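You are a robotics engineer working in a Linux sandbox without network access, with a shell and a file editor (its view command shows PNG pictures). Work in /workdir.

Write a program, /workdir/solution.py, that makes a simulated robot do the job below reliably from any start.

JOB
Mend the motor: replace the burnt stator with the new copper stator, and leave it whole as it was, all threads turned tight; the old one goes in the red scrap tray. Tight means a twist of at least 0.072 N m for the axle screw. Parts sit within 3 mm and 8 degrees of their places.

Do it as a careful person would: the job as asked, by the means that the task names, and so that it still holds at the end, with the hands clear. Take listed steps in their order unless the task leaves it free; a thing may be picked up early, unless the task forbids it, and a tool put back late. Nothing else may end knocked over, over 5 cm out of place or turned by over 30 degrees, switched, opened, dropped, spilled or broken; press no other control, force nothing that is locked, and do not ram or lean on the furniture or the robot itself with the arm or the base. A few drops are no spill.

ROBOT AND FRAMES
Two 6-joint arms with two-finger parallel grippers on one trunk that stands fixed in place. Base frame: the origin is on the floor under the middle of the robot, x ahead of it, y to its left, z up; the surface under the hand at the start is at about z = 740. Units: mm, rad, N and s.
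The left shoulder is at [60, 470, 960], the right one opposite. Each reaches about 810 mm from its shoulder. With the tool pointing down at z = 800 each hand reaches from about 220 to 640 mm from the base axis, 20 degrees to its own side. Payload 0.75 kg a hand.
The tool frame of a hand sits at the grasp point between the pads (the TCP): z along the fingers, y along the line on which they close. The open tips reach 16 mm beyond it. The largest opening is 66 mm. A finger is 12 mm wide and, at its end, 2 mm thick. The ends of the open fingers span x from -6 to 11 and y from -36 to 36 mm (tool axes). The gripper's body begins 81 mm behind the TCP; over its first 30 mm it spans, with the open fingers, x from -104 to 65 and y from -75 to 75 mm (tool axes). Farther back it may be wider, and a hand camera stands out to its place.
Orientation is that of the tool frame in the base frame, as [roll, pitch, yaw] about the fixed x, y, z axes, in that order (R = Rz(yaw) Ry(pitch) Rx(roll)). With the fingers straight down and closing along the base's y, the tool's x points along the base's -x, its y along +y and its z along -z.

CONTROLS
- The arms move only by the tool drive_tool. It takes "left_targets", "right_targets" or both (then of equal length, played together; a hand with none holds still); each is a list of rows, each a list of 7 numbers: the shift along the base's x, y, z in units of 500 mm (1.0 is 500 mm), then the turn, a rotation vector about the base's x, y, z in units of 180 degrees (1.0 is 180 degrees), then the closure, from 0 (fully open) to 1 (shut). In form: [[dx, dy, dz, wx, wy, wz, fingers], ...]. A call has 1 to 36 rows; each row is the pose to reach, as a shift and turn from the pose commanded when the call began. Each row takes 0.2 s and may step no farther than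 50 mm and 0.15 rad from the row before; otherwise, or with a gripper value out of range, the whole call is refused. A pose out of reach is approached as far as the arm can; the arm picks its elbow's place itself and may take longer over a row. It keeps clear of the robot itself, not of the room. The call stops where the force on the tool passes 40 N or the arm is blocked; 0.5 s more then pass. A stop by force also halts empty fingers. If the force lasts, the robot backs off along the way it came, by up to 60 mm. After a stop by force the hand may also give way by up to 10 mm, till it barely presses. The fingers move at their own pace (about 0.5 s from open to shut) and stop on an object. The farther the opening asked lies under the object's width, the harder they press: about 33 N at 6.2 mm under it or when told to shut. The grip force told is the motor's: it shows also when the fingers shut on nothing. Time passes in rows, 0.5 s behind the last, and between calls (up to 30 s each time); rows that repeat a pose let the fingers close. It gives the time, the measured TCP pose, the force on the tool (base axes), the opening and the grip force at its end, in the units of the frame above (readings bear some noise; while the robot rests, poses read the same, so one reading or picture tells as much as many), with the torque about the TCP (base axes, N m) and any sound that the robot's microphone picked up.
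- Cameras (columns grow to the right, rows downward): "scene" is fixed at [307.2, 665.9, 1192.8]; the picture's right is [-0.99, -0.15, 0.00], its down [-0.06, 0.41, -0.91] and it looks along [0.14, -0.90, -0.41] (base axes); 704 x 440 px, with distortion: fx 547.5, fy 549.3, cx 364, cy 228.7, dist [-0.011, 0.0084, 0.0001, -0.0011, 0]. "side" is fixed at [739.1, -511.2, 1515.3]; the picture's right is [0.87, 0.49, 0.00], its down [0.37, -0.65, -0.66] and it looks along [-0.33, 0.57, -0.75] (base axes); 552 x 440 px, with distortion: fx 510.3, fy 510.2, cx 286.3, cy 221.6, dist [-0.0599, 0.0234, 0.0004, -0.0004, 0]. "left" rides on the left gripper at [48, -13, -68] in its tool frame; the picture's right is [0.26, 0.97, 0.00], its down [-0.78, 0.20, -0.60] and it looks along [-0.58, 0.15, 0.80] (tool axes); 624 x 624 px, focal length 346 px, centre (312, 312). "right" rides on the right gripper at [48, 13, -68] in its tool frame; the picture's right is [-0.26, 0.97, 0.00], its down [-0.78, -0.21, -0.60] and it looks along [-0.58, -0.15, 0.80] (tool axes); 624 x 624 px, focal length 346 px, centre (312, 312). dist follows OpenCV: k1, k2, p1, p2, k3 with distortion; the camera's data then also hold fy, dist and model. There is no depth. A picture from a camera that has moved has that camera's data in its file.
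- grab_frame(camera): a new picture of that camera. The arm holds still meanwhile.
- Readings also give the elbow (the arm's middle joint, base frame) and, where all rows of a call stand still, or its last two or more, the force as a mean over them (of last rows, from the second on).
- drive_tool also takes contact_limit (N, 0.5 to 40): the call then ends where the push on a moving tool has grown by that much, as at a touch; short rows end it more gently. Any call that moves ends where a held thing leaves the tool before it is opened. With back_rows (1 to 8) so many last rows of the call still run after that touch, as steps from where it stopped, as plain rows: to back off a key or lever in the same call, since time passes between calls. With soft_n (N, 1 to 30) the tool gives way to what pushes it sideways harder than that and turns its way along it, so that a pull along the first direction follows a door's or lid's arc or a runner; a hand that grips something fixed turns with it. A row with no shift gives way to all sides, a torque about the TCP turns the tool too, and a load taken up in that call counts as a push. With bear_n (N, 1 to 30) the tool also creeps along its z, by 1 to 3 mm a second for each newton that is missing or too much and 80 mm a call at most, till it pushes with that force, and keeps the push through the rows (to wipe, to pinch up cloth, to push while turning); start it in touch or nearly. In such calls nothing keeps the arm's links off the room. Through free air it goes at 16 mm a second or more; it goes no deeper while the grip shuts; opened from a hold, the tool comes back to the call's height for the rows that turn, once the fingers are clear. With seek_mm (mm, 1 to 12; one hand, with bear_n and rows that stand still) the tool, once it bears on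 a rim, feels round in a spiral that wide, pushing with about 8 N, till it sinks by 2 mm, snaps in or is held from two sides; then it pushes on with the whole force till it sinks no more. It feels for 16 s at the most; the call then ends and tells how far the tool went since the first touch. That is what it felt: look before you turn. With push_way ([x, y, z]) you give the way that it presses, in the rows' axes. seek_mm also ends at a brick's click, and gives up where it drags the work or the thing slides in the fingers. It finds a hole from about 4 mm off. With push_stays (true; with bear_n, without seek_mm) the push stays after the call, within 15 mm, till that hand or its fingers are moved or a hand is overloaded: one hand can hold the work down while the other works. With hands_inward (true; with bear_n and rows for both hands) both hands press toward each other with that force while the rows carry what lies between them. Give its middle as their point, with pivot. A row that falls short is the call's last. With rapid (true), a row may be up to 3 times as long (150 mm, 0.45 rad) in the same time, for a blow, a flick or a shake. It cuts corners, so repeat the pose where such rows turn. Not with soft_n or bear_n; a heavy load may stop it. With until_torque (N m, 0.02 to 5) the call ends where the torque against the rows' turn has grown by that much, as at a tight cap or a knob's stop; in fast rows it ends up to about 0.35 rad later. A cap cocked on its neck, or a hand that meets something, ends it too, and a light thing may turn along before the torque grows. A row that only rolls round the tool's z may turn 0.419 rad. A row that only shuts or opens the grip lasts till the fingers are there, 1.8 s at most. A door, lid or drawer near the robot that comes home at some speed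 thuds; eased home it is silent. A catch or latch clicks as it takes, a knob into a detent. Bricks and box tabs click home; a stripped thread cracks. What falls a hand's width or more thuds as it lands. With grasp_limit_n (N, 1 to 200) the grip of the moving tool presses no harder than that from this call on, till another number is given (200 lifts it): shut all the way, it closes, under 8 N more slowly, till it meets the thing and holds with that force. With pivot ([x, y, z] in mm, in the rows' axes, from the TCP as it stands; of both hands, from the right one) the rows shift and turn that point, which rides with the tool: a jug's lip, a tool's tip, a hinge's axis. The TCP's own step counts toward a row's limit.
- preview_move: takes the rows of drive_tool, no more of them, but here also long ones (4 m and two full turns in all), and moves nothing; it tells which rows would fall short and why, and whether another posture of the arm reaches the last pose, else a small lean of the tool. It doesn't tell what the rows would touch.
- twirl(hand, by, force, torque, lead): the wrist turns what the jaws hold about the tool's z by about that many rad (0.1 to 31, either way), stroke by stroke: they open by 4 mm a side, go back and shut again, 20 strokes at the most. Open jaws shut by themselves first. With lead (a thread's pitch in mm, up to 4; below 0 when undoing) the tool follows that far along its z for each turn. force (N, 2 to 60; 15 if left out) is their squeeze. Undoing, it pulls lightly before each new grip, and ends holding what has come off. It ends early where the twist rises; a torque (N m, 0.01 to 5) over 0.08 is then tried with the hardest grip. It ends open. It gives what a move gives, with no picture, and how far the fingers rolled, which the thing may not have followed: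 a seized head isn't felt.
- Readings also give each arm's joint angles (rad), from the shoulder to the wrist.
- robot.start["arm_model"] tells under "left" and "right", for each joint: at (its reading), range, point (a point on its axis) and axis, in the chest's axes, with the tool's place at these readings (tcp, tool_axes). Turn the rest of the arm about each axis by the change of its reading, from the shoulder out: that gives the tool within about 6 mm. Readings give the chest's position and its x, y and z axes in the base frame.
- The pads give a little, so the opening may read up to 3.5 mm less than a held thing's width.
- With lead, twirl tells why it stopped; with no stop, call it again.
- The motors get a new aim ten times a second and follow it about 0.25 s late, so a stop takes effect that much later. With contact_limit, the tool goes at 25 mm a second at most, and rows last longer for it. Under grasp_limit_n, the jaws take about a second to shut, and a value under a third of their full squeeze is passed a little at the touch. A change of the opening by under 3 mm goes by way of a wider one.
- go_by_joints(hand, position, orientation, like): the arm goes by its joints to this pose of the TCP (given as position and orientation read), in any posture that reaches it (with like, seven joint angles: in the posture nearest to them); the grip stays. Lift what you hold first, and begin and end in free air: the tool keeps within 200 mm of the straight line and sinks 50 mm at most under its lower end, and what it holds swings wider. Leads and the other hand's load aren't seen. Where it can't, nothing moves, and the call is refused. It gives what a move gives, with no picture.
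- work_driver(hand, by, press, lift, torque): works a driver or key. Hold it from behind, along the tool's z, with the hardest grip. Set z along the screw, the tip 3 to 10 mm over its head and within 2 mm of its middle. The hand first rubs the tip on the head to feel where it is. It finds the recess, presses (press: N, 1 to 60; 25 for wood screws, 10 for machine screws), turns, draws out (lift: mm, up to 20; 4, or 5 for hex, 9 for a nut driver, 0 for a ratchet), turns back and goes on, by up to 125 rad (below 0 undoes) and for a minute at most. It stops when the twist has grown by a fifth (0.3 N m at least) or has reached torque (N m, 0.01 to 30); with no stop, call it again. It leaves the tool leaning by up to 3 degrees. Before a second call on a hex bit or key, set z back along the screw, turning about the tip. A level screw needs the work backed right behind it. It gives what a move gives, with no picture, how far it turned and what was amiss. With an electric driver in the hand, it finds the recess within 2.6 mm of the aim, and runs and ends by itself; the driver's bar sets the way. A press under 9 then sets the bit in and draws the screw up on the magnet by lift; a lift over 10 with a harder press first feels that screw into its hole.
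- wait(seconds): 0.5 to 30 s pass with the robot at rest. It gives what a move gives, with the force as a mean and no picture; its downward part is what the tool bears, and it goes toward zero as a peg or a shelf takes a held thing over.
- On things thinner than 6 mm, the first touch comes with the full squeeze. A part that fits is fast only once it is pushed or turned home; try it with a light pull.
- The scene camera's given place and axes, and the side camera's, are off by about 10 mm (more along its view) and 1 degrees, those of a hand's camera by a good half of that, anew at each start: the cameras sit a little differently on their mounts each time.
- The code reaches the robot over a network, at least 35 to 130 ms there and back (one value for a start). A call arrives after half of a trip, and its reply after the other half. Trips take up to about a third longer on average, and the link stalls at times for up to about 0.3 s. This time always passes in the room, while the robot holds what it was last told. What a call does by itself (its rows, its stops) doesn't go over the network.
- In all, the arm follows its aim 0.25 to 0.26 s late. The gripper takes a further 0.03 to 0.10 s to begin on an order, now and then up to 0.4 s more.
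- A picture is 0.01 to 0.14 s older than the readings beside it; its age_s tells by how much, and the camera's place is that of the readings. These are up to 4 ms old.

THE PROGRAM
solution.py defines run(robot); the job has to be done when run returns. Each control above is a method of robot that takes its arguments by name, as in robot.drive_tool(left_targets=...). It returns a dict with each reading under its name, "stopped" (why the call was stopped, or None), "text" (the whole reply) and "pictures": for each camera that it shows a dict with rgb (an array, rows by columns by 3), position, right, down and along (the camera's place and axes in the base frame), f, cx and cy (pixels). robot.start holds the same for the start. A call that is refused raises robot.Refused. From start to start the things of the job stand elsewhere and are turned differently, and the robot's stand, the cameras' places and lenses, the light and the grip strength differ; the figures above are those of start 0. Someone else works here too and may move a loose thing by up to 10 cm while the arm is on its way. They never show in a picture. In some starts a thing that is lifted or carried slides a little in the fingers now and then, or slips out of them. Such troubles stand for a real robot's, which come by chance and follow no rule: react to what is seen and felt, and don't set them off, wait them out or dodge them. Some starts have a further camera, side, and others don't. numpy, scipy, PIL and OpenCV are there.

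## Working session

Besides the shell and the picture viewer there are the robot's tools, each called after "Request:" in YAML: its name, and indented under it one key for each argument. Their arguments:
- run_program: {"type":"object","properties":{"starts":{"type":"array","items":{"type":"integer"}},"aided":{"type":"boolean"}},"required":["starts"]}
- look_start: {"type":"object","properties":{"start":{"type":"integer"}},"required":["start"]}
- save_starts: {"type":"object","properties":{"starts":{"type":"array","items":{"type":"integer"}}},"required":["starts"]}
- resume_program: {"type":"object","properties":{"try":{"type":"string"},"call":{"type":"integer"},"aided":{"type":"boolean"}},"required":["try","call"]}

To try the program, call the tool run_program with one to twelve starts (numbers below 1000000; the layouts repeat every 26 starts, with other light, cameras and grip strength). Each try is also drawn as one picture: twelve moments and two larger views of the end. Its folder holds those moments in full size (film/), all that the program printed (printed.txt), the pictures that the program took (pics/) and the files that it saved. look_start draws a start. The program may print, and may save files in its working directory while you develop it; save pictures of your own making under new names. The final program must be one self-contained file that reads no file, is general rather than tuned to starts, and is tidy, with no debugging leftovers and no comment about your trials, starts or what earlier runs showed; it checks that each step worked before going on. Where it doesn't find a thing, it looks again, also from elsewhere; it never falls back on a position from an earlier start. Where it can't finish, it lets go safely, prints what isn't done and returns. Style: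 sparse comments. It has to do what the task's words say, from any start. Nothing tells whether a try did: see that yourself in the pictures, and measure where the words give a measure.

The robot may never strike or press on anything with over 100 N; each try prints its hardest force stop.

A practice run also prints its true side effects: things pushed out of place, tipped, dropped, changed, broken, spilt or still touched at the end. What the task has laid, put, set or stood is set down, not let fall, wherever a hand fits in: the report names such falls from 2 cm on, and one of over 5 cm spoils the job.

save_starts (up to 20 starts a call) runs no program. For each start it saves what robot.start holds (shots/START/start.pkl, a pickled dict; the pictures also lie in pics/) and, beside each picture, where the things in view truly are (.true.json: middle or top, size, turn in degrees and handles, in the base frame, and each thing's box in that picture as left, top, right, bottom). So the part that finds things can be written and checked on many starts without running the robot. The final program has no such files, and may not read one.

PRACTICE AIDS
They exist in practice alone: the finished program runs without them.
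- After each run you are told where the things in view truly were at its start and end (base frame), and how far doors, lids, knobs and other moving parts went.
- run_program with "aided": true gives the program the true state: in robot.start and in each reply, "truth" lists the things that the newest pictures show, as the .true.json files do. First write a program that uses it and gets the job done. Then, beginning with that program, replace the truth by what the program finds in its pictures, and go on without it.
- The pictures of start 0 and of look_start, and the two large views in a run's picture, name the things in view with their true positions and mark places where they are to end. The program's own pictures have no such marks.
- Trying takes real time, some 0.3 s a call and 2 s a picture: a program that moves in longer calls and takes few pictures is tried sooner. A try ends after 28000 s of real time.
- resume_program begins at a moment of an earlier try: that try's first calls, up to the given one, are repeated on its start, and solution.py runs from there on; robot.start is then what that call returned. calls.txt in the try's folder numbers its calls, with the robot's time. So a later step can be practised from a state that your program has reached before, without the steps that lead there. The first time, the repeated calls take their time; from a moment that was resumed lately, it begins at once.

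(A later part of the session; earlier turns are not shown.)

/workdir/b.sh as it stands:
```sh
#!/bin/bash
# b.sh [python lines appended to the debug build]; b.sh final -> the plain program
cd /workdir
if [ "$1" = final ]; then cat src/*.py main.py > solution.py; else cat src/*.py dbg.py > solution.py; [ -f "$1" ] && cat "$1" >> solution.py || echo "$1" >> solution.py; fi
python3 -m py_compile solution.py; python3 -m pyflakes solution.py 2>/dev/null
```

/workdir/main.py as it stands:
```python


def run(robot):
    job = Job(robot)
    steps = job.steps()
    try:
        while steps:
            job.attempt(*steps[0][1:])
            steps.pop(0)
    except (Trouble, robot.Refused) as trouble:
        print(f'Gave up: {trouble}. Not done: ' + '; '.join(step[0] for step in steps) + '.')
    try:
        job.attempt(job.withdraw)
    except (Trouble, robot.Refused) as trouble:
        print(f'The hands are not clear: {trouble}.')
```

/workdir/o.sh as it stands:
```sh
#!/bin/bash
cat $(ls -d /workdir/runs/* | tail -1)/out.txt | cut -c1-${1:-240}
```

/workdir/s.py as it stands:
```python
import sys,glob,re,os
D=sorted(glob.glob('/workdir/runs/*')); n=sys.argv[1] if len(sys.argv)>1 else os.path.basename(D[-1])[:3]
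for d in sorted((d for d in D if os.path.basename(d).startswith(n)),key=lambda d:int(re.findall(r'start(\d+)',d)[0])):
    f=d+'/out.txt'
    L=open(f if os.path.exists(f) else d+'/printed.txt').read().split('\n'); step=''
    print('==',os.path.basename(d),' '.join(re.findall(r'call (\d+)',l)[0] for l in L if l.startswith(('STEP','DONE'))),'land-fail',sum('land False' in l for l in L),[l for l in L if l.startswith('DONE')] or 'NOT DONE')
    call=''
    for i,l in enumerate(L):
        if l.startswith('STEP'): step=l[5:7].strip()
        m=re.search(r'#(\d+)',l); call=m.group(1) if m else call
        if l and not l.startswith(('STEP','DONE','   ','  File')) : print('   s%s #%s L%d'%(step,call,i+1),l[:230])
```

```bash
cd /workdir && ./o.sh 200 | head -60
```

```text
STEP 3 take off the rotor bell: call 94, 173 s, real 0 s
    grasp right rotor bell [0.   0.52 0.  ]
    #96 travel right 1 [  3.   1. 101.] yaw 30 lean 0 miss [-1. -0. -0.]
      shift [ 1.13 -0.16 -0.  ]
      #97 fit rotor bell m0.93 s0.98 n101 [-1.01  0.31 57.92] d [-1.01  0.31 -0.08] [-0.2  0.3] y-0.1 TRUE [ 0.  0. 42.] y-90 t0 (0)
      land True 1 at [ 1.59  1.8  79.92] miss [-0.22 -0.2   0.39] [ 0.1  0.  -0.2] sag [ -0. -20. -11.   1.   3.   1.]
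      shift [ 0.15 -0.09 -0.  ]
      #99 fit rotor bell m0.90 s0.98 n100 [-1.12  0.27 58.02] d [-0.11 -0.03  0.11] [-0.3  0.3] y-0.1 TRUE [ 0.  0. 42.] y-90 t0 (0)
      land True 2 at [ 1.48  1.77 56.02] miss [-0.07  0.42  1.16] [ 0.3  0.1 -0. ] sag [  0. -20. -10.  -0.   2.   1.]
      shift [-0.08  0.35 -0.  ]
      #102 fit rotor bell m0.84 s0.98 n89 [-1.16 -0.11 58.11] d [-0.04 -0.39  0.09] [-0.1  0.3] y-0.2 TRUE [ 0.  0. 42.] y-90 t0 (0)
    #103 gripped [ 1.29  1.34 56.26] w 48.1
the rotor bell slipped out of the fingers; trying again
  #107 194s drive_tool {} stopped in row 1 (right hand): the held thing left the tool; the commanded pose is now the measured one []
  HUNT rotor bell [ -1.44  -0.17 104.29]
    #113 travel right 4 [-24. -20. 120.] yaw 42 lean 0 miss [-1. -1. -1.]
      #115 fit rotor bell m0.91 s0.96 n103 [-1.95 -2.89 64.85] d [-1.95 -2.89  6.85] [ 8.7 -4. ] y1.3 TRUE [ 0. -1. 49.] y-88 t9 (0)
      #115 fit rotor bell m0.91 s0.96 n103 [-1.97 -2.91 64.89] d [-1.97 -2.91 -1.11] [ 8.7 -4. ] y1.3 TRUE [ 0. -1. 49.] y-88 t9 (0)
      #115 fit rotor bell m0.91 s0.96 n103 [-1.99 -2.93 64.94] d [-1.99 -2.93 -9.06] [ 8.7 -4. ] y1.3 TRUE [ 0. -1. 49.] y-88 t9 (0)
    #116 travel right 1 [-32. -30. 130.] yaw 42 lean 0 miss [1. 1. 1.]
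      #117 fit rotor bell m0.91 s0.96 n103 [-1.96 -3.01 64.65] d [-0.01 -0.12 -0.2 ] [ 8.7 -4.1] y1.5 TRUE [ 0. -1. 49.] y-88 t9 (0)
    grasp right rotor bell [0.01 0.52 0.  ]
    #119 travel right 1 [ -2.  -8. 107.] yaw 32 lean 10 miss [-0. -2. -1.]
      shift [ 0.42 -0.1  -0.  ]
      #120 fit rotor bell m0.92 s0.98 n101 [-2.21 -3.15 65.07] d [-0.25 -0.13  0.42] [ 8.7 -3.9] y1.5 TRUE [ 0. -1. 49.] y-88 t9 (0)
      land True 1 at [-1.18 -4.91 87.18] miss [ 0.22 -1.21  0.05] [-0.2  0.2 -0. ] sag [  0. -20.  -9.  -0.   1.   1.]
      shift [-0.28 -0.21 -0.  ]
      #122 fit rotor bell m0.89 s0.98 n100 [-2.13 -3.15 64.98] d [ 0.08 -0.   -0.1 ] [ 8.7 -3.8] y1.1 TRUE [ 0. -1. 49.] y-88 t9 (0)
      land True 1 at [ 0.55 -1.31 63.41] miss [ 0.39 -0.77 -0.61] [ 0.  -0.1  0.2] sag [  1. -20. -10.  -0.   2.   2.]
      shift [0.01 0.26 0.  ]
      #124 fit rotor bell m0.85 s0.82 n76 [-2.29 -3.33 65.15] d [-0.17 -0.19  0.18] [ 8.8 -3.5] y1.2 TRUE [ 0. -1. 49.] y-88 t9 (0)
    #125 gripped [ 1.21 -1.63 62.88] w 48.1
    lifted [ 0.19 -2.34 97.03] w 48.1 held [ 3.53  0.   -2.73]
    spot right 0.57 [-116.   -4.  -10.]
    #129 travel right 3 [-113.   -2.   59.] yaw 30 lean 0 miss [-1. -1.  1.]
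      #130 fit rotor bell m0.91 s0.85 n62 [-116.1    -4.46   63.04] d [0.48 0.22 0.1 ] [ 0.1 -1. ] y-0.1 TRUE [-115.   -5.   48.] y-90 t0 (0)
      #130 fit rotor bell m0.91 s0.75 n55 [-116.09   -4.45   63.05] d [0.   0.01 0.01] [-0.1 -0.5] y0.0 TRUE [-115.   -5.   48.] y-90 t0 (0)
      held [ 3.   -0.05 -2.84] [-0.  -0.1] w 48.1
      land True 1 at [-113.52   -2.42   29.35] miss [-0.52 -0.03  0.68] [ 0.1  0.  -0.1] sag [ -0. -20.  -9.  -1.   2.   0.]
    #132 release at [-115.07   -3.76   21.  ] F [-8.5, -11.0, 14.3]
      #136 fit rotor bell m0.95 s0.98 n102 [-115.37   -3.72   20.99] d [-0.28  0.04 -1.01] [-0.1 -0.5] y1.2 TRUE [-114.   -4.    6.] y-89 t0 (0)
STEP 4 take off the bearing: call 136, 227 s, real 65 s
    grasp right bearing [0.15 0.52 0.  ]
    #139 travel right 2 [  3.   1. 105.] yaw 30 lean 0 miss [-0. -2. -1.]
      shift [-0.2   0.23 -0.  ]
      #140 fit bearing m0.78 s0.90 n113 [-1.14 -0.28 53.79] d [-1.14 -0.28  0.79] [ 0.1 -0.3] y-0.0 TRUE [ 0.  0. 48.] y-91 t0 (0)
      land True 1 at [ 1.46  1.22 84.79] miss [ 0.18 -0.36  0.93] [ 0.1 -0.  -0.1] sag [  1. -20.  -9.  -1.   2.   0.]
      shift [-0.02 -0.33 -0.  ]
      #142 fit bearing m0.77 s0.87 n110 [-1.11  0.02 53.87] d [0.02 0.3  0.08] [ 0.1 -0.2] y-0.0 TRUE [ 0.  0. 48.] y-91 t0 (0)
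      land True 1 at [ 1.48  1.52 60.87] miss [-0.47  0.37  0.19] [-0.1 -0.3  0.1] sag [ -0. -19. -10.   1.   3.  -1.]
      shift [ 0.12 -0.   -0.  ]
      #144 fit bearing m0.76 s0.81 n102 [-1.03  0.19 52.95] d [ 0.08  0.17 -0.92] [-0.1  0. ] y-0.0 TRUE [ 0.  0. 48.] y-91 t0 (0)
    #145 gripped [ 1.09  1.29 60.35] w 21.3
    lifted [ 1.48  0.29 86.96] w 21.3 held [2.4  0.   7.39]
    spot right 0.63 [-92. -88. -10.]
    #151 travel right 3 [-90. -87.  48.] yaw 30 lean 0 miss [1. 1. 3.]
      #152 fit bearing m0.94 s0.87 n95 [-91.53 -87.25  43.4 ] d [-0.05 -0.12 -0.09] [ 0.1 -0.4] y-0.2 TRUE [-91. -88.  38.] y-92 t0 (0)
      #152 fit bearing m0.94 s0.86 n94 [-91.53 -87.26  43.41] d [ 0.   -0.01  0.01] [ 0.2 -0.2] y-0.2 TRUE [-91. -88.  38.] y-92 t0 (0)
      held [ 2.5  -0.08  7.48] [-0.2  0. ] w 21.3
      land True 1 at [-89.9  -86.65  18.49] miss [1.3  0.7  1.56] [ 0.  -0.3  0.5] sag [ -0. -21.  -5.   3.  -0.   3.]
```

```bash
cd /workdir && ./b.sh "$(cat dev/x_slip.py; echo "SLIP.update(left=4, p={'rotor bell': .7, 'bearing': .3, 'copper stator': .3, 'burnt stator': .4}, span=(2,8)); STOP=99")"
```

```text
(no output)
```

Request:
run_program:
  starts: [18,20,26,28,30,31,33,34]
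  aided: true

```text
start 18: the program ran to its end; ended at 597 s after 414 calls; force stops 0; side effects: none; picture: runs/044_start18/film.png
truly, at the start (base frame, mm): copper stator middle [451.0, -152.0, 754.0], turned 6.0 degrees; ball bearing middle [515.0, -200.0, 798.0], turned -90.0 degrees; rotor bell middle [515.0, -200.0, 792.0], turned -90.0 degrees; brass cup washer middle [515.0, -200.0, 812.0], turned -90.0 degrees; axle screw middle [515.0, -200.0, 811.0], turned -90.0 degrees; burnt stator middle [515.0, -200.0, 784.0], turned -90.0 degrees; scrap top [390.0, 112.0, 744.0], turned -96.0 degrees; red scrap tray middle [390.0, 112.0, 756.0], turned -96.0 degrees; stator holder middle [530.0, 15.0, 749.0], turned -90.0 degrees; yellow screwdriver middle [414.0, -449.0, 824.0], turned -52.0 degrees; screwdriver holder middle [401.0, -434.0, 768.0], turned -52.0 degrees
truly, at the end (base frame, mm): copper stator middle [515.0, -200.0, 784.0], turned 0.0 degrees; ball bearing middle [584.0, -138.0, 751.0], turned 16.0 degrees; rotor bell middle [508.0, -326.0, 756.0], turned -90.0 degrees; brass cup washer middle [511.0, -313.0, 744.0], turned -168.0 degrees; burnt stator middle [389.0, 86.0, 752.0], turned -57.0 degrees; scrap top [390.0, 112.0, 744.0], turned -96.0 degrees; yellow screwdriver middle [414.0, -449.0, 824.0], turned -52.0 degrees; red scrap tray middle [390.0, 112.0, 756.0], turned -96.0 degrees; screwdriver holder middle [401.0, -434.0, 768.0], turned -52.0 degrees; stator holder middle [530.0, 15.0, 749.0], turned -90.0 degrees

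start 20: the program ran to its end; ended at 648 s after 446 calls; force stops 0; side effects: none; picture: runs/044_start20/film.png
truly, at the start (base frame, mm): copper stator middle [370.0, -54.0, 757.0], turned -50.0 degrees; ball bearing middle [465.0, -200.0, 798.0], turned -90.0 degrees; rotor bell middle [465.0, -200.0, 792.0], turned -90.0 degrees; brass cup washer middle [465.0, -200.0, 812.0], turned -90.0 degrees; axle screw middle [465.0, -200.0, 811.0], turned -90.0 degrees; burnt stator middle [465.0, -200.0, 784.0], turned -90.0 degrees; scrap top [369.0, 118.0, 744.0], turned -72.0 degrees; yellow screwdriver middle [517.0, -445.0, 824.0], turned -50.0 degrees; red scrap tray middle [369.0, 118.0, 756.0], turned -72.0 degrees; screwdriver holder middle [504.0, -430.0, 768.0], turned -50.0 degrees; stator holder middle [381.0, -92.0, 749.0], turned -56.0 degrees; motor leaflet middle [692.0, -116.0, 873.0], turned -86.0 degrees
truly, at the end (base frame, mm): copper stator middle [465.0, -200.0, 784.0], turned -59.0 degrees; ball bearing middle [465.0, -200.0, 798.0], turned -58.0 degrees; rotor bell middle [465.0, -200.0, 792.0], turned -91.0 degrees; brass cup washer middle [465.0, -200.0, 812.0], turned -133.0 degrees; axle screw middle [465.0, -200.0, 811.0], turned 6.0 degrees; burnt stator middle [374.0, 106.0, 752.0], turned -57.0 degrees; scrap top [369.0, 118.0, 744.0], turned -72.0 degrees; yellow screwdriver middle [517.0, -445.0, 824.0], turned -50.0 degrees; screwdriver holder middle [504.0, -430.0, 768.0], turned -50.0 degrees; red scrap tray middle [369.0, 118.0, 756.0], turned -72.0 degrees; stator holder middle [381.0, -92.0, 749.0], turned -56.0 degrees

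start 26: the program ran to its end; ended at 595 s after 420 calls; force stops 0; side effects: none; picture: runs/044_start26/film.png
truly, at the start (base frame, mm): copper stator middle [549.0, -199.0, 759.0], turned 110.0 degrees; ball bearing middle [515.0, -150.0, 798.0], turned -90.0 degrees; rotor bell middle [515.0, -150.0, 792.0], turned -90.0 degrees; brass cup washer middle [515.0, -150.0, 812.0], turned -90.0 degrees; axle screw middle [515.0, -150.0, 811.0], turned -90.0 degrees; burnt stator middle [515.0, -150.0, 784.0], turned -90.0 degrees; scrap top [397.0, 100.0, 744.0], turned -106.0 degrees; yellow screwdriver middle [385.0, -422.0, 824.0], turned -129.0 degrees; red scrap tray middle [397.0, 100.0, 756.0], turned -106.0 degrees; stator holder middle [530.0, 65.0, 749.0], turned -90.0 degrees; screwdriver holder middle [397.0, -406.0, 768.0], turned -129.0 degrees
truly, at the end (base frame, mm): ball bearing middle [515.0, -150.0, 798.0], turned -89.0 degrees; rotor bell middle [516.0, -150.0, 792.0], turned -90.0 degrees; brass cup washer middle [515.0, -150.0, 812.0], turned -92.0 degrees; axle screw middle [515.0, -150.0, 811.0], turned 75.0 degrees; burnt stator middle [395.0, 82.0, 752.0], turned -60.0 degrees; scrap top [397.0, 100.0, 744.0], turned -106.0 degrees; yellow screwdriver middle [385.0, -422.0, 824.0], turned -129.0 degrees; screwdriver holder middle [397.0, -406.0, 768.0], turned -129.0 degrees; red scrap tray middle [397.0, 100.0, 756.0], turned -106.0 degrees

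start 28: the program ran to its end; ended at 705 s after 518 calls; force stops 0; side effects: none; picture: runs/044_start28/film.png
truly, at the start (base frame, mm): copper stator middle [527.0, -3.0, 754.0], turned 79.0 degrees; ball bearing middle [465.0, -50.0, 798.0], turned -90.0 degrees; rotor bell middle [465.0, -50.0, 792.0], turned -90.0 degrees; brass cup washer middle [465.0, -50.0, 812.0], turned -90.0 degrees; axle screw middle [465.0, -50.0, 811.0], turned -90.0 degrees; burnt stator middle [465.0, -50.0, 784.0], turned -90.0 degrees; scrap top [350.0, 138.0, 744.0], turned -114.0 degrees; red scrap tray middle [350.0, 138.0, 756.0], turned -114.0 degrees; stator holder middle [480.0, 165.0, 749.0], turned -90.0 degrees; yellow screwdriver middle [415.0, -273.0, 824.0], turned -61.0 degrees; screwdriver holder middle [405.0, -256.0, 768.0], turned -61.0 degrees
truly, at the end (base frame, mm): copper stator middle [465.0, -50.0, 784.0], turned 57.0 degrees; ball bearing middle [465.0, -50.0, 798.0], turned -78.0 degrees; rotor bell middle [466.0, -50.0, 792.0], turned -90.0 degrees; brass cup washer middle [464.0, -54.0, 814.0], turned -99.0 degrees; axle screw middle [464.0, -58.0, 820.0], turned 103.0 degrees; burnt stator middle [346.0, 130.0, 752.0], turned -90.0 degrees; scrap top [350.0, 138.0, 744.0], turned -114.0 degrees; yellow screwdriver middle [415.0, -273.0, 824.0], turned -61.0 degrees; stator holder middle [480.0, 165.0, 749.0], turned -90.0 degrees; screwdriver holder middle [405.0, -256.0, 768.0], turned -61.0 degrees; red scrap tray middle [350.0, 138.0, 756.0], turned -114.0 degrees; motor leaflet middle [730.0, -150.0, 873.0], turned -102.0 degrees

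start 30: the program ran to its end; ended at 657 s after 464 calls; force stops 0; side effects: none; picture: runs/044_start30/film.png
truly, at the start (base frame, mm): copper stator middle [389.0, -235.0, 749.0], turned -105.0 degrees; rotor bell middle [515.0, -200.0, 792.0], turned -90.0 degrees; brass cup washer middle [515.0, -200.0, 812.0], turned -90.0 degrees; scrap top [396.0, 90.0, 744.0], turned -111.0 degrees; yellow screwdriver middle [495.0, -416.0, 824.0], turned -123.0 degrees; red scrap tray middle [396.0, 90.0, 756.0], turned -111.0 degrees; screwdriver holder middle [506.0, -399.0, 768.0], turned -123.0 degrees; stator holder middle [530.0, 15.0, 749.0], turned -90.0 degrees
truly, at the end (base frame, mm): copper stator middle [515.0, -200.0, 784.0], turned -120.0 degrees; rotor bell middle [515.0, -201.0, 792.0], turned -90.0 degrees; brass cup washer middle [515.0, -200.0, 812.0], turned -153.0 degrees; axle screw middle [515.0, -200.0, 811.0], turned 59.0 degrees; burnt stator middle [393.0, 79.0, 752.0], turned 139.0 degrees; scrap top [394.0, 95.0, 744.0], turned -113.0 degrees; yellow screwdriver middle [495.0, -416.0, 824.0], turned -123.0 degrees; screwdriver holder middle [506.0, -399.0, 768.0], turned -123.0 degrees; red scrap tray middle [394.0, 95.0, 756.0], turned -113.0 degrees

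start 31: the program ran to its end; ended at 744 s after 462 calls; force stops 0; side effects: none; picture: runs/044_start31/film.png
truly, at the start (base frame, mm): copper stator middle [475.0, -102.0, 759.0], turned -109.0 degrees; ball bearing middle [515.0, -100.0, 798.0], turned -90.0 degrees; rotor bell middle [515.0, -100.0, 792.0], turned -90.0 degrees; brass cup washer middle [515.0, -100.0, 812.0], turned -90.0 degrees; axle screw middle [515.0, -100.0, 811.0], turned -90.0 degrees; scrap top [381.0, 55.0, 744.0], turned -81.0 degrees; yellow screwdriver middle [440.0, -221.0, 824.0], turned -54.0 degrees; screwdriver holder middle [428.0, -205.0, 768.0], turned -54.0 degrees; red scrap tray middle [381.0, 55.0, 756.0], turned -81.0 degrees; stator holder middle [530.0, 115.0, 749.0], turned -90.0 degrees
truly, at the end (base frame, mm): copper stator middle [515.0, -100.0, 784.0], turned -60.0 degrees; ball bearing middle [515.0, -100.0, 798.0], turned -90.0 degrees; rotor bell middle [539.0, -184.0, 761.0], turned 172.0 degrees; brass cup washer middle [543.0, -240.0, 749.0], turned 144.0 degrees; axle screw middle [545.0, -236.0, 748.0], turned 99.0 degrees; burnt stator middle [375.0, 42.0, 752.0], turned -88.0 degrees; scrap top [381.0, 55.0, 744.0], turned -81.0 degrees; red scrap tray middle [381.0, 55.0, 756.0], turned -81.0 degrees; yellow screwdriver middle [440.0, -221.0, 824.0], turned -54.0 degrees; screwdriver holder middle [428.0, -205.0, 768.0], turned -54.0 degrees; stator holder middle [530.0, 115.0, 749.0], turned -90.0 degrees

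start 33: the program ran to its end; ended at 511 s after 381 calls; force stops 0; side effects: none; picture: runs/044_start33/film.png
truly, at the start (base frame, mm): copper stator middle [399.0, -210.0, 749.0], turned 122.0 degrees; ball bearing middle [465.0, -150.0, 798.0], turned -90.0 degrees; rotor bell middle [465.0, -150.0, 792.0], turned -90.0 degrees; brass cup washer middle [465.0, -150.0, 812.0], turned -90.0 degrees; axle screw middle [465.0, -150.0, 811.0], turned -90.0 degrees; burnt stator middle [465.0, -150.0, 784.0], turned -90.0 degrees; scrap top [364.0, 79.0, 744.0], turned -71.0 degrees; red scrap tray middle [364.0, 79.0, 756.0], turned -71.0 degrees; yellow screwdriver middle [532.0, -371.0, 824.0], turned -72.0 degrees; stator holder middle [480.0, 65.0, 749.0], turned -90.0 degrees; screwdriver holder middle [526.0, -352.0, 768.0], turned -72.0 degrees; motor leaflet middle [724.0, -210.0, 873.0], turned -80.0 degrees
truly, at the end (base frame, mm): copper stator middle [465.0, -150.0, 784.0], turned 91.0 degrees; ball bearing middle [465.0, -150.0, 798.0], turned -90.0 degrees; rotor bell middle [465.0, -150.0, 792.0], turned -30.0 degrees; brass cup washer middle [299.0, -89.0, 744.0], turned -52.0 degrees; axle screw middle [300.0, -88.0, 750.0], turned 99.0 degrees; scrap top [364.0, 79.0, 744.0], turned -71.0 degrees; yellow screwdriver middle [532.0, -371.0, 824.0], turned -72.0 degrees; screwdriver holder middle [526.0, -352.0, 768.0], turned -72.0 degrees; stator holder middle [480.0, 65.0, 749.0], turned -90.0 degrees; motor leaflet middle [724.0, -210.0, 873.0], turned -80.0 degrees; red scrap tray middle [364.0, 79.0, 756.0], turned -71.0 degrees

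start 34: the program ran to its end; ended at 605 s after 444 calls; force stops 0; side effects: none; picture: runs/044_start34/film.png
truly, at the start (base frame, mm): copper stator middle [567.0, -31.0, 755.0], turned 7.0 degrees; rotor bell middle [565.0, -200.0, 792.0], turned -90.0 degrees; brass cup washer middle [565.0, -200.0, 812.0], turned -90.0 degrees; axle screw middle [565.0, -200.0, 811.0], turned -90.0 degrees; scrap top [450.0, -39.0, 744.0], turned -104.0 degrees; yellow screwdriver middle [576.0, -375.0, 824.0], turned -91.0 degrees; red scrap tray middle [450.0, -39.0, 756.0], turned -104.0 degrees; screwdriver holder middle [576.0, -355.0, 768.0], turned -91.0 degrees; stator holder middle [587.0, 19.0, 749.0], turned -79.0 degrees
truly, at the end (base frame, mm): copper stator middle [565.0, -200.0, 784.0], turned -27.0 degrees; ball bearing middle [565.0, -200.0, 798.0], turned -89.0 degrees; rotor bell middle [566.0, -200.0, 792.0], turned -90.0 degrees; brass cup washer middle [556.0, -202.0, 814.0], turned -133.0 degrees; axle screw middle [555.0, -203.0, 817.0], turned 53.0 degrees; burnt stator middle [448.0, -34.0, 752.0], turned -90.0 degrees; scrap top [450.0, -39.0, 744.0], turned -104.0 degrees; yellow screwdriver middle [576.0, -375.0, 824.0], turned -91.0 degrees; screwdriver holder middle [576.0, -355.0, 768.0], turned -91.0 degrees; motor leaflet middle [740.0, -70.0, 873.0], turned -90.0 degrees; red scrap tray middle [450.0, -39.0, 756.0], turned -104.0 degrees; stator holder middle [587.0, 19.0, 749.0], turned -79.0 degrees
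```

```bash
cd /workdir; python3 s.py 044 | cut -c1-220
```

```text
== 044_start18 0 34 37 87 135 160 181 212 land-fail 0 NOT DONE
   s3 #96 L95 SLIP rotor bell from [  6. -57. 107.] -> TRUE [ -3. -13.  50.] y-83 t31 (0) TRUE [  -4. -112.   -6.] y-167 t0 (0) TRUE [  -4. -114.    0.] y-97 t19 (0)
   s3 #96 L96 the rotor bell slipped out of the fingers; trying again
   s3 #96 L97   HUNT rotor bell [  2.14 -58.8  109.94]
   s4 #148 L138   #148 243s drive_tool {} None ['heard: thud']
   s4 #148 L139 SLIP bearing from [-88. -85.  99.] -> TRUE [-64. -59.  -5.] y-91 t0 (0)
   s4 #148 L140 the bearing slipped out of the fingers; trying again
   s4 #148 L141   HUNT bearing [-90.14 -88.09  91.07]
   s7 #228 L223 SLIP bearing from [ 0.  6. 96.] -> TRUE [69. 62.  1.] y16 t90 (0)
   s7 #228 L224 the bearing slipped out of the fingers; trying again
   s7 #228 L225   HUNT bearing [-5.36  4.08 85.64]
   s7 #270 L293 can't find the bearing; trying again
   s7 #270 L294   HUNT bearing [-5.36  4.08 85.64]
   s7 #306 L362 can't find the bearing; trying again
   s7 #306 L363   HUNT bearing [-5.36  4.08 85.64]
   s7 #342 L431 can't find the bearing; trying again
   s7 #342 L432   HUNT bearing [-5.36  4.08 85.64]
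   s7 #378 L500 can't find the bearing; trying again
   s7 #378 L501   HUNT bearing [-5.36  4.08 85.64]
   s7 #414 L569 Traceback (most recent call last):
   s7 #414 L580 <run_path>.Trouble: can't find the bearing
== 044_start20 0 34 37 94 122 143 167 208 284 371 442 446 land-fail 1 ['DONE call 446, 648 s, real 984 s, cpu 79 s, 214 MB']
   s3 #109 L98   #109 197s drive_tool {} None ['heard: thud']
   s3 #109 L99 SLIP rotor bell from [-112.   -1.   62.] -> TRUE [-113.   -2.    6.] y-90 t0 (0) TRUE [-112.   -1.   26.] y-90 t0 (0) TRUE [-113.   -1.   24.] y11 t0 (0)
   s3 #109 L100 the rotor bell slipped out of the fingers; trying again
   s3 #109 L101   HUNT rotor bell [-115.22   -3.04   61.85]
   s7 #224 L199 SLIP bearing from [ 2.  4. 98.] -> TRUE [-25. 122.  -5.] y-66 t0 (0)
   s7 #224 L200 the bearing slipped out of the fingers; trying again
   s7 #224 L201   HUNT bearing [-0.6   0.96 90.95]
   s8 #300 L293 SLIP rotor bell from [ 4.  1. 78.] -> TRUE [-1.  4. 49.] y-92 t17 (0) TRUE [-3. 14. 67.] y-93 t17 (0) TRUE [-3. 14. 67.] y22 t36 (0)
   s8 #300 L294 the rotor bell slipped out of the fingers; trying again
   s8 #300 L295   HUNT rotor bell [ 5.79 -3.81 84.48]
   s8 #330 L326 SLIP rotor bell from [-1.  5. 86.] -> TRUE [-1. -3. 49.] y-86 t16 (0) TRUE [ -4. -13.  67.] y-133 t16 (0) TRUE [ -4. -12.  67.] y2 t29 (0)
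   s8 #330 L327 the rotor bell slipped out of the fingers; trying again
   s8 #330 L328   HUNT rotor bell [-3.9   4.19 91.58]
== 044_start26 0 34 37 97 123 175 198 241 273 298 416 420 land-fail 0 ['DONE call 420, 595 s, real 854 s, cpu 69 s, 217 MB']
   s3 #105 L102 SLIP rotor bell from [-115.   -1.  108.] -> TRUE [-89.  -5.   6.] y-90 t0 (0) TRUE [-89.  -5.  26.] y-88 t0 (0) TRUE [-89.  -4.  24.] y32 t0 (0)
   s3 #105 L103 the rotor bell slipped out of the fingers; trying again
   s3 #105 L104   HUNT rotor bell [-118.25   -3.45  111.48]
   s4 #133 L124 SLIP bearing from [ 1.  1. 87.] -> TRUE [ 0.  0. 48.] y-89 t0 (0)
   s4 #133 L125 the bearing slipped out of the fingers; trying again
   s4 #133 L126   HUNT bearing [-0.77  0.64 82.05]
   s4 #158 L148 SLIP bearing from [-91.  94.  94.] -> TRUE [-73.  75.  -5.] y-90 t0 (0)
   s4 #158 L149 the bearing slipped out of the fingers; trying again
   s4 #158 L150   HUNT bearing [-93.17  92.79  86.89]
   s9 #390 L367   #390 555s drive_tool {} stopped in row 7 (right hand): the held thing left the tool; the commanded pose is now the measured one []
== 044_start28 0 34 37 137 159 180 210 302 389 475 land-fail 5 NOT DONE
   s2 #68 L52   #68 119s drive_tool {} stopped in row 5 (right hand): the held thing left the tool; the commanded pose is now the measured one []
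   s6 #233 L182 SLIP copper stator from [-133.  -82.   98.] -> TRUE [-107.  -69.   -1.] y63 t0 (0)
   s6 #233 L183 the copper stator slipped out of the fingers; trying again
   s6 #233 L184   HUNT copper stator [-130.12  -87.25   94.28]
   s6 #261 L210 SLIP copper stator from [-71. -46. 102.] -> TRUE [-108.  -72.   -1.] y63 t0 (0)
   s6 #261 L211 the copper stator slipped out of the fingers; trying again
   s6 #261 L212   HUNT copper stator [-71.17 -48.03  99.15]
   s7 #346 L295 the bearing has turned in the fingers; trying again
   s8 #403 L365 SLIP rotor bell from [-2.  3. 87.] -> TRUE [-4. -4. 49.] y-87 t21 (0) TRUE [-12. -14.  67.] y-90 t31 (0) TRUE [-12. -14.  67.] y113 t51 (0)
   s8 #403 L366 the rotor bell slipped out of the fingers; trying again
   s8 #403 L367   HUNT rotor bell [ 7.15 -5.76 88.43]
   s8 #432 L393 SLIP rotor bell from [ -3.   1. 106.] -> TRUE [-3. -4. 49.] y-88 t19 (0) TRUE [-10. -12.  67.] y-96 t19 (0) TRUE [ -9. -11.  66.] y102 t23 (0)
   s8 #432 L394 the rotor bell slipped out of the fingers; trying again
   s8 #432 L395   HUNT rotor bell [ -2.68  -2.91 106.72]
   s9 #482 L444 can't see the screw's head; trying again
   s9 #491 L449 can't see the screw's head; trying again
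   s9 #500 L454 can't see the screw's head; trying again
   s9 #509 L459 can't see the screw's head; trying again
   s9 #518 L464 can't see the screw's head; trying again
   s9 #518 L465 Traceback (most recent call last):
   s9 #518 L475 <run_path>.Trouble: can't see the screw's head
   s9 #518 L477 During handling of the above exception, another exception occurred:
   s9 #518 L479 Traceback (most recent call last):
   s9 #518 L489 RuntimeError: too many troubles
== 044_start30 0 34 37 99 149 171 249 292 326 360 460 464 land-fail 2 ['DONE call 464, 657 s, real 941 s, cpu 71 s, 213 MB']
   s3 #108 L99 SLIP rotor bell from [ 3.  2. 98.] -> TRUE [-2. -3. 49.] y-88 t17 (0) TRUE [ -8. -11.  67.] y-89 t17 (0) TRUE [ -7. -10.  67.] y23 t25 (0)
   s3 #108 L100 the rotor bell slipped out of the fingers; trying again
   s3 #108 L101   HUNT rotor bell [ -0.06  -0.24 102.05]
   s3 #140 L125 SLIP rotor bell from [-41. 129.  30.] -> TRUE [-45. 129.   6.] y-91 t0 (0) TRUE [-47. 126.  26.] y-92 t0 (0) TRUE [-46. 127.  24.] y28 t0 (0)
   s5 #186 L161 SLIP burnt stator from [-118.  256.   94.] -> TRUE [-69. 167.  -2.] y170 t180 (0)
   s5 #186 L162 the burnt stator slipped out of the fingers; trying again
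   s5 #186 L163   HUNT burnt stator [-118.82  255.3    91.73]
   s5 #212 L178 SLIP burnt stator from [-89. 205.  70.] -> TRUE [-80. 193.  -2.] y-168 t180 (0)
   s5 #212 L179 the burnt stator slipped out of the fingers; trying again
   s5 #212 L180   HUNT burnt stator [-91.12 207.    66.73]
== 044_start31 0 35 39 97 152 175 199 233 260 land-fail 0 NOT DONE
   s3 #106 L99 SLIP rotor bell from [ 1. -1. 98.] -> TRUE [-3. -3. 49.] y-88 t18 (0) TRUE [-10. -10.  67.] y-89 t18 (0) TRUE [-10. -10.  66.] y-12 t29 (0)
   s3 #106 L100 the rotor bell slipped out of the fingers; trying again
   s3 #106 L101   HUNT rotor bell [ -0.53  -1.86 100.95]
   s3 #138 L123   #138 226s drive_tool {} None ['heard: thud']
   s3 #138 L124 SLIP rotor bell from [  65. -162.  102.] -> TRUE [  66. -164.    6.] y-120 t0 (0) TRUE [  66. -162.   26.] y-123 t0 (0) TRUE [  67. -161.   24.] y-44 t0 (0)
   s3 #138 L125 the rotor bell slipped out of the fingers; trying again
   s3 #138 L126   HUNT rotor bell [  62.18 -163.26  100.35]
   s8 #275 L254   #275 382s drive_tool {} None ['heard: thud']
   s8 #275 L255 SLIP rotor bell from [ -1.   1. 111.] -> TRUE [ 24. -84.  11.] y172 t167 (0) TRUE [  28. -140.   -1.] y144 t90 (0) TRUE [  30. -136.   -2.] y99 t109 (0)
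   s8 #275 L256 the rotor bell slipped out of the fingers; trying again
   s8 #275 L257   HUNT rotor bell [ -0.93   0.81 110.93]
   s8 #318 L334 can't find the rotor bell; trying again
   s8 #318 L335   HUNT rotor bell [ -0.93   0.81 110.93]
   s8 #354 L411 can't find the rotor bell; trying again
   s8 #354 L412   HUNT rotor bell [ -0.93   0.81 110.93]
   s8 #390 L488 can't find the rotor bell; trying again
   s8 #390 L489   HUNT rotor bell [ -0.93   0.81 110.93]
   s8 #426 L566 can't find the rotor bell; trying again
   s8 #426 L567   HUNT rotor bell [ -0.93   0.81 110.93]
   s8 #462 L642 Traceback (most recent call last):
   s8 #462 L653 <run_path>.Trouble: can't find the rotor bell
== 044_start33 0 34 37 88 141 162 210 285 313 338 land-fail 0 NOT DONE
   s3 #98 L94 SLIP rotor bell from [ 0. -0. 75.] -> TRUE [ 0. -1. 42.] y-90 t0 (0) TRUE [ 0. -1. 62.] y-92 t0 (0) TRUE [ 0.  0. 66.] y20 t0 (0)
   s3 #98 L95 the rotor bell slipped out of the fingers; trying again
   s3 #98 L96   HUNT rotor bell [-2.15 -1.05 80.27]
   s3 #122 L116 SLIP rotor bell from [-84.  81. 107.] -> TRUE [-49.  48.  12.] y-89 t17 (0) TRUE [-166.   61.   -6.] y-52 t0 (0) TRUE [-165.   62.    0.] y99 t18 (0)
   s3 #122 L117 the rotor bell slipped out of the fingers; trying again
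   s3 #122 L118   HUNT rotor bell [-86.17  79.23 109.12]
   s5 #172 L158 SLIP burnt stator from [ -1.   0. 101.] -> TRUE [-98. -35.  -1.] y-171 t0 (0)
   s5 #172 L159 the burnt stator slipped out of the fingers; trying again
   s5 #172 L160   HUNT burnt stator [ -2.67  -1.   100.75]
   s6 #223 L201 SLIP copper stator from [-25. -24. 101.] -> TRUE [-111.  -53.   -2.] y59 t180 (0)
   s6 #223 L202 the copper stator slipped out of the fingers; trying again
   s6 #223 L203   HUNT copper stator [-27.95 -24.98  97.47]
   s6 #243 L221 the copper stator is not where it was; trying again
   s6 #243 L222   HUNT copper stator [-115.76  -54.18    7.49]
   s9 #345 L342 can't see the screw's head; trying again
   s9 #354 L347 can't see the screw's head; trying again
   s9 #363 L352 can't see the screw's head; trying again
   s9 #372 L357 can't see the screw's head; trying again
   s9 #381 L362 can't see the screw's head; trying again
   s9 #381 L363 Traceback (most recent call last):
   s9 #381 L373 <run_path>.Trouble: can't see the screw's head
   s9 #381 L375 During handling of the above exception, another exception occurred:
   s9 #381 L377 Traceback (most recent call last):
   s9 #381 L387 RuntimeError: too many troubles
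== 044_start34 0 34 37 85 134 157 179 237 263 372 land-fail 4 NOT DONE
   s3 #93 L92 the rotor bell slipped out of the fingers; trying again
   s3 #98 L93   #98 180s drive_tool {} stopped in row 1 (right hand): the held thing left the tool; the commanded pose is now the measured one []
   s3 #98 L94   HUNT rotor bell [ -0.06  -2.06 103.  ]
   s3 #123 L120 SLIP rotor bell from [-113.   -2.   31.] -> TRUE [-115.   -1.    6.] y-90 t0 (0) TRUE [-116.   -2.   26.] y-90 t0 (0) TRUE [-116.   -2.   24.] y28 t0 (0)
   s6 #185 L170 the copper stator is not where it was; trying again
   s6 #185 L171   HUNT copper stator [  2.02 166.49  12.86]
   s8 #276 L284   #276 398s drive_tool {} None ['heard: thud']
   s8 #276 L285 SLIP rotor bell from [-71.  -3. 111.] -> TRUE [-116.   -8.    6.] y-89 t0 (0) TRUE [-117.  -10.   26.] y-89 t0 (0) TRUE [-116.  -10.   24.] y30 t0 (0)
   s8 #276 L286 the rotor bell slipped out of the fingers; trying again
   s8 #276 L287   HUNT rotor bell [-72.89  -4.36 113.38]
   s8 #304 L315 SLIP rotor bell from [ 3.  1. 77.] -> TRUE [-3.  3. 49.] y-92 t19 (0) TRUE [-12.   9.  67.] y-92 t19 (0) TRUE [-12.  10.  67.] y18 t39 (0)
   s8 #304 L316 the rotor bell slipped out of the fingers; trying again
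   s8 #304 L317   HUNT rotor bell [ 4.57 -3.31 85.19]
   s8 #332 L346 SLIP rotor bell from [ 1.  1. 73.] -> TRUE [-1.  1. 49.] y-91 t10 (0) TRUE [-9.  3. 68.] y-103 t10 (0) TRUE [-9.  3. 70.] y-35 t30 (0)
   s9 #399 L401 can't see the screw's head; trying again
   s9 #408 L406 can't see the screw's head; trying again
   s9 #417 L411 can't see the screw's head; trying again
   s9 #426 L416 can't see the screw's head; trying again
   s9 #435 L421 can't see the screw's head; trying again
   s9 #444 L426 Traceback (most recent call last):
   s9 #444 L439 <run_path>.Trouble: can't see the screw's head
```

```bash
cd /workdir && sed -n 35,100p runs/044_start28/out.txt | grep -v -E "shift|fit screw" | cut -c1-200; echo; sed -n 262,296p runs/044_start28/out.txt | cut -c1-200
```

```text
    #41 travel right 3 [ 0.  0. 99.] yaw -120 lean 0 miss [ 0. -1. -2.]
    #44 screw 0.25 TRUE [ 0.  0. 61.] y-90 t0 (0) TRUE [ 0.  0. 62.] y-90 t0 (0)
      land True 5 at [-0.52 -1.06 85.1 ] miss [ 0.18 -0.67  0.28] [ 0.1 -0.2 -0.3] sag [  1. -20. -14.   1.   6.   1.]
    pinch True 6 w 7.5 [-0.85 -1.62 84.39] [-8.8, -8.8, 2.6] grip 21.4 TRUE [ 0.  0. 42.] y-90 t0 (0)
    twist True -2.89 of -2.90 [-1.44 -1.02 84.89] w 7.6 F [0.7, 2.2, -1.5] T [0.15, -0.1, 0.02]
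    #54 screw 1.08 TRUE [ 0.  0. 61.] y-128 t0 (0) TRUE [ 0.  0. 62.] y-90 t0 (0)
      land False 6 at [-0.58 -0.89 85.1 ] miss [-0.88 -0.94 -2.3 ] [-0.1  0.1  0. ] sag [  1. -23. -11.   1.   6.   0.]
    pinch False 6 w 26.8 [-1.45 -1.83 82.8 ] [2.3, 2.7, 2.0] grip 0.1 TRUE [ 0.  0. 42.] y-90 t0 (0)
    #63 screw 0.77 TRUE [ 0.  0. 61.] y-128 t0 (0) TRUE [ 0.  0. 62.] y-90 t0 (0)
      land True 3 at [-0.58 -0.97 85.1 ] miss [-0.62  0.75  0.88] [ 0.  -0.1  0.1] sag [ -0. -20. -18.   2.   9.  -0.]
    pinch True 4 w 8.0 [-0.6  -0.43 85.88] [-1.7, -0.7, 2.5] grip 21.2 TRUE [ 0.  0. 42.] y-90 t0 (0)
  #68 119s drive_tool {} stopped in row 5 (right hand): the held thing left the tool; the commanded pose is now the measured one []
    twist False 1.96 of -2.90 [ 0.7  -0.04 91.96] w 0.3 F [3.4, 2.8, 1.0] T [-0.11, 0.16, -0.03]
    #73 travel right 4 [ 0.  0. 99.] yaw -72 lean 0 miss [-0. -0.  1.]
    #76 screw 0.93 TRUE [ 0.  0. 62.] y-100 t0 (0) TRUE [ 0.  0. 62.] y-90 t0 (0)
      land True 1 at [-0.55 -0.97 85.1 ] miss [0.5  0.19 0.47] [0.2 0.1 0.2] sag [  0. -20. -17.   1.   8.   1.]
    pinch True 2 w 7.5 [-0.26 -0.7  84.42] [6.2, 6.8, 6.4] grip 22.1 TRUE [ 0.  0. 42.] y-90 t0 (0)
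    twist True -2.89 of -2.90 [-0.47 -0.21 85.38] w 7.5 F [11.1, 12.2, 4.5] T [-0.2, 0.16, -0.02]
    #82 screw 2.48 TRUE [ 0.  0. 62.] y-128 t0 (0) TRUE [ 0.  0. 62.] y-90 t0 (0)
    pinch True 1 w 8.1 [-0.46 -0.62 85.96] [-0.3, 0.1, 0.4] grip 21.5 TRUE [ 0.  0. 42.] y-90 t0 (0)
    twist True -2.89 of -2.90 [-0.76 -0.41 86.54] w 8.1 F [11.1, 11.6, 2.9] T [-0.17, 0.14, -0.06]
    #87 screw 2.30 TRUE [ 0.  0. 63.] y-157 t0 (0) TRUE [ 0.  0. 62.] y-90 t0 (0)
      land True 1 at [-0.51 -1.1  85.58] miss [ 1.02 -0.19  0.55] [-0.1 -0.3 -0. ] sag [  0. -20. -16.   2.   8.   1.]
    pinch True 2 w 7.7 [-0.7  -0.95 84.66] [-11.8, -11.7, 1.3] grip 22.3 TRUE [ 0.  0. 42.] y-90 t0 (0)
    twist True -2.89 of -2.90 [-1.2  -0.65 85.46] w 7.7 F [-1.0, -0.9, -4.8] T [0.27, -0.09, 0.01]
    #93 screw 2.89 TRUE [ 0.  0. 64.] y174 t0 (0) TRUE [ 0.  0. 62.] y-90 t0 (0)
      land True 6 at [-0.62 -0.94 85.94] miss [0.66 0.71 1.56] [ 0.2 -0.2 -0.1] sag [ -1. -16. -21.   1.  10.  -1.]
    pinch True 7 w 7.7 [-0.04 -0.02 87.33] [-0.7, 0.6, 5.4] grip 22.3 TRUE [ 0.  0. 42.] y-90 t0 (0)
    twist True -2.90 of -2.90 [ 0.26 -0.   88.23] w 7.7 F [-5.9, -6.6, -2.7] T [0.07, -0.18, 0.01]
    #104 screw 3.48 TRUE [ 0.  0. 64.] y143 t0 (0) TRUE [ 0.  0. 62.] y-90 t0 (0)
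      land False 6 at [-0.54 -0.91 86.29] miss [-0.01  0.47 -2.93] [-0.   0.3 -0.1] sag [  0. -23. -13.   0.   6.  -0.]
    pinch False 6 w 25.6 [-0.55 -0.44 83.36] [4.1, 5.1, 2.1] grip 0.1 TRUE [ 0.  0. 42.] y-90 t0 (0)
    #113 screw 3.72 TRUE [ 0.  0. 64.] y143 t0 (0) TRUE [ 0.  0. 62.] y-90 t0 (0)
      land True 1 at [-0.6  -0.91 86.43] miss [ 0.44  0.55 -0.16] [-0.  -0.1 -0. ] sag [  0. -24. -12.   1.   6.  -1.]
    pinch True 2 w 8.1 [-0.27 -0.46 85.75] [-11.2, -11.4, 2.0] grip 21.7 TRUE [ 0.  0. 42.] y-90 t0 (0)
    twist True -2.90 of -2.90 [-0.37 -0.15 86.63] w 8.1 F [-3.7, -4.1, -3.1] T [0.17, -0.14, 0.0]
    #119 screw 4.61 TRUE [ 0.  0. 65.] y114 t0 (0) TRUE [ 0.  0. 62.] y-90 t0 (0)
      land True 6 at [-0.6  -0.91 86.6 ] miss [1.08 0.78 1.07] [ 0.  -0.2  0.1] sag [  1. -24.  -9.   1.   3.   1.]
    pinch True 7 w 8.2 [-0.23 -0.31 85.98] [-1.4, -0.6, 4.5] grip 22.0 TRUE [ 0.  0. 42.] y-90 t0 (0)
    twist True -2.89 of -2.90 [-0.24 -0.12 87.85] w 8.2 F [8.3, 7.8, 0.4] T [-0.17, 0.07, -0.01]
    #130 screw 5.11 TRUE [ 0.  0. 66.] y85 t0 (0) TRUE [ 0.  0. 62.] y-90 t0 (0)
      land True 5 at [-0.7  -0.88 86.6 ] miss [-0.38 -0.42 -0.  ] [ 0.2 -0.2 -0.2] sag [  1. -21. -14.   1.   6.  -0.]
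    pinch True 6 w 8.1 [-0.79 -1.69 86.11] [-0.5, 0.3, 3.6] grip 22.0 TRUE [ 0.  0. 42.] y-90 t0 (0)
    twist True -2.89 of -2.90 [-1.27 -1.1  86.02] w 8.1 F [13.0, 13.0, 2.1] T [-0.1, 0.13, -0.04]

      #308 fit bearing m0.98 s0.94 n119 [  18.34 -110.14    1.04] d [ 0.11  0.17 -0.22] [ 0.1 -0.3] y-0.1 TRUE [  19. -110.   -5.] y-77 t0 (0)
      land True 2 at [  19.35 -108.39    8.28] miss [-0.94  0.09  1.31] [-0.3 -0.   0.1] sag [ -1. -21.  -3.   1.  -3.  -0.]
      #311 fit bearing m0.97 s0.83 n105 [  17.62 -109.83    1.72] d [-0.71  0.31  0.68] [ 0.2 -0.1] y-0.1 TRUE [  19. -109.   -5.] y-76 t0 (0)
    #312 gripped [  20.28 -109.45    9.03] w 20.4
    lifted [  19.07 -110.89   27.54] w 20.4 held [2.36 0.   7.11]
      #314 fit bearing m0.90 s0.81 n84 [  18.17 -112.51   20.01] d [-0.05 -0.14 -0.24] [-0.4 -0.1] y-0.3 TRUE [  19. -112.   14.] y-76 t0 (0)
      #314 fit bearing m0.90 s0.82 n84 [  18.13 -112.55   20.09] d [-0.04 -0.04  0.08] [-0.4  0.2] y-0.3 TRUE [  19. -112.   14.] y-76 t0 (0)
      held [ 2.56 -0.02  7.25] [-0.1  5.5] w 20.4
    #317 travel right 3 [ 1.  2. 97.] yaw 60 lean 6 miss [1. 1. 0.]
      #318 fit bearing m0.82 s0.82 n84 [ 0.59  0.88 89.95] d [ 0.06  0.08 -0.23] [ 0.1 -0.1] y-0.1 TRUE [ 2.  1. 84.] y-76 t0 (0)
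      #318 fit bearing m0.82 s0.83 n85 [ 0.59  0.88 89.96] d [0.   0.   0.02] [ 0. -0.] y-0.1 TRUE [ 2.  1. 84.] y-76 t0 (0)
      held [ 2.48 -0.03  7.47] [-0.1  5.5] w 20.4
      shift [-0.53  0.14 -0.  ]
      land False 6 at [ 0.84  1.54 83.68] miss [-0.26 -1.93 -1.78] [-0.   0.2  0.1] sag [  2. -26.  -4.  -0.   0.   2.]
      #325 fit bearing m0.92 s0.86 n89 [-0.32 -1.98 74.33] d [-0.05 -0.04  0.11] [-0. -0.] y0.1 TRUE [ 0. -2. 68.] y-75 t0 (0)
      #325 fit bearing m0.92 s0.86 n89 [-0.33 -1.98 74.35] d [-0.   -0.    0.02] [-0.   0.1] y0.1 TRUE [ 0. -2. 68.] y-75 t0 (0)
      held [ 2.54 -0.01  7.34] [-0.   5.5] w 20.4
      shift [-0.1  -0.03  0.  ]
      land False 6 at [ 0.9   1.59 83.55] miss [1.9  1.75 2.85] [ 0.1 -0.1  0.3] sag [  2. -24.  -7.  -0.   0.   4.]
      #332 fit bearing m0.74 s0.83 n87 [ 1.92  1.77 75.82] d [ 0.    0.   -3.03] [-0.1 -0.2] y0.2 TRUE [ 2.  2. 70.] y-75 t0 (0)
      #332 fit bearing m0.74 s0.84 n87 [ 1.92  1.76 75.83] d [-0.   -0.01  0.01] [ 0.1 -0.1] y0.2 TRUE [ 2.  2. 70.] y-75 t0 (0)
      held [ 2.84 -0.01 10.35] [0.1 5.5] w 20.4
      shift [-0.05  0.13 -0.  ]
      land True 5 at [ 0.91  1.59 86.57] miss [0.58 0.1  1.54] [-0.1 -0.2  0.1] sag [  1. -24.  -7.   1.  -0.   4.]
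      #338 fit bearing m0.90 s0.85 n88 [ 0.63  0.11 77.51] d [ 0.01  0.03 -0.03] [-0.1 -0.4] y0.1 TRUE [ 1.  0. 72.] y-75 t0 (0)
      #338 fit bearing m0.90 s0.84 n87 [ 0.64  0.11 77.51] d [ 0. -0.  0.] [-0.1 -0.3] y0.1 TRUE [ 1.  0. 72.] y-75 t0 (0)
      held [ 2.81 -0.01 10.38] [0.1 5.5] w 20.4
      shift [ 0.18 -0.31 -0.  ]
    lower False 3 [-0.    0.75 10.71] F [-2.4, -3.3, 11.2]
      land True 3 at [ 0.91  1.56 86.6 ] miss [-0.14 -0.1  -1.33] [ 0.2  0.1 -0.2] sag [  1. -23.  -8.  -0.   1.   3.]
      #346 fit bearing m0.80 s0.88 n93 [-0.2  -0.08 75.41] d [-0.04 -0.01  0.74] [-5.3  3.4] y-0.3 TRUE [ 0. -1. 69.] y-75 t6 (0)
      held [2.76 0.02 9.64] [-0.  11.8] w 20.4
      shift [-0.28  0.2   0.  ]
the bearing has turned in the fingers; trying again
      #348 fit bearing m0.89 s0.89 n94 [  0.27  -2.3  115.8 ] d [ 0.08  0.09 -0.21] [-5.9  3.4] y-0.6 TRUE [  0.  -3. 109.] y-75 t7 (0)
```

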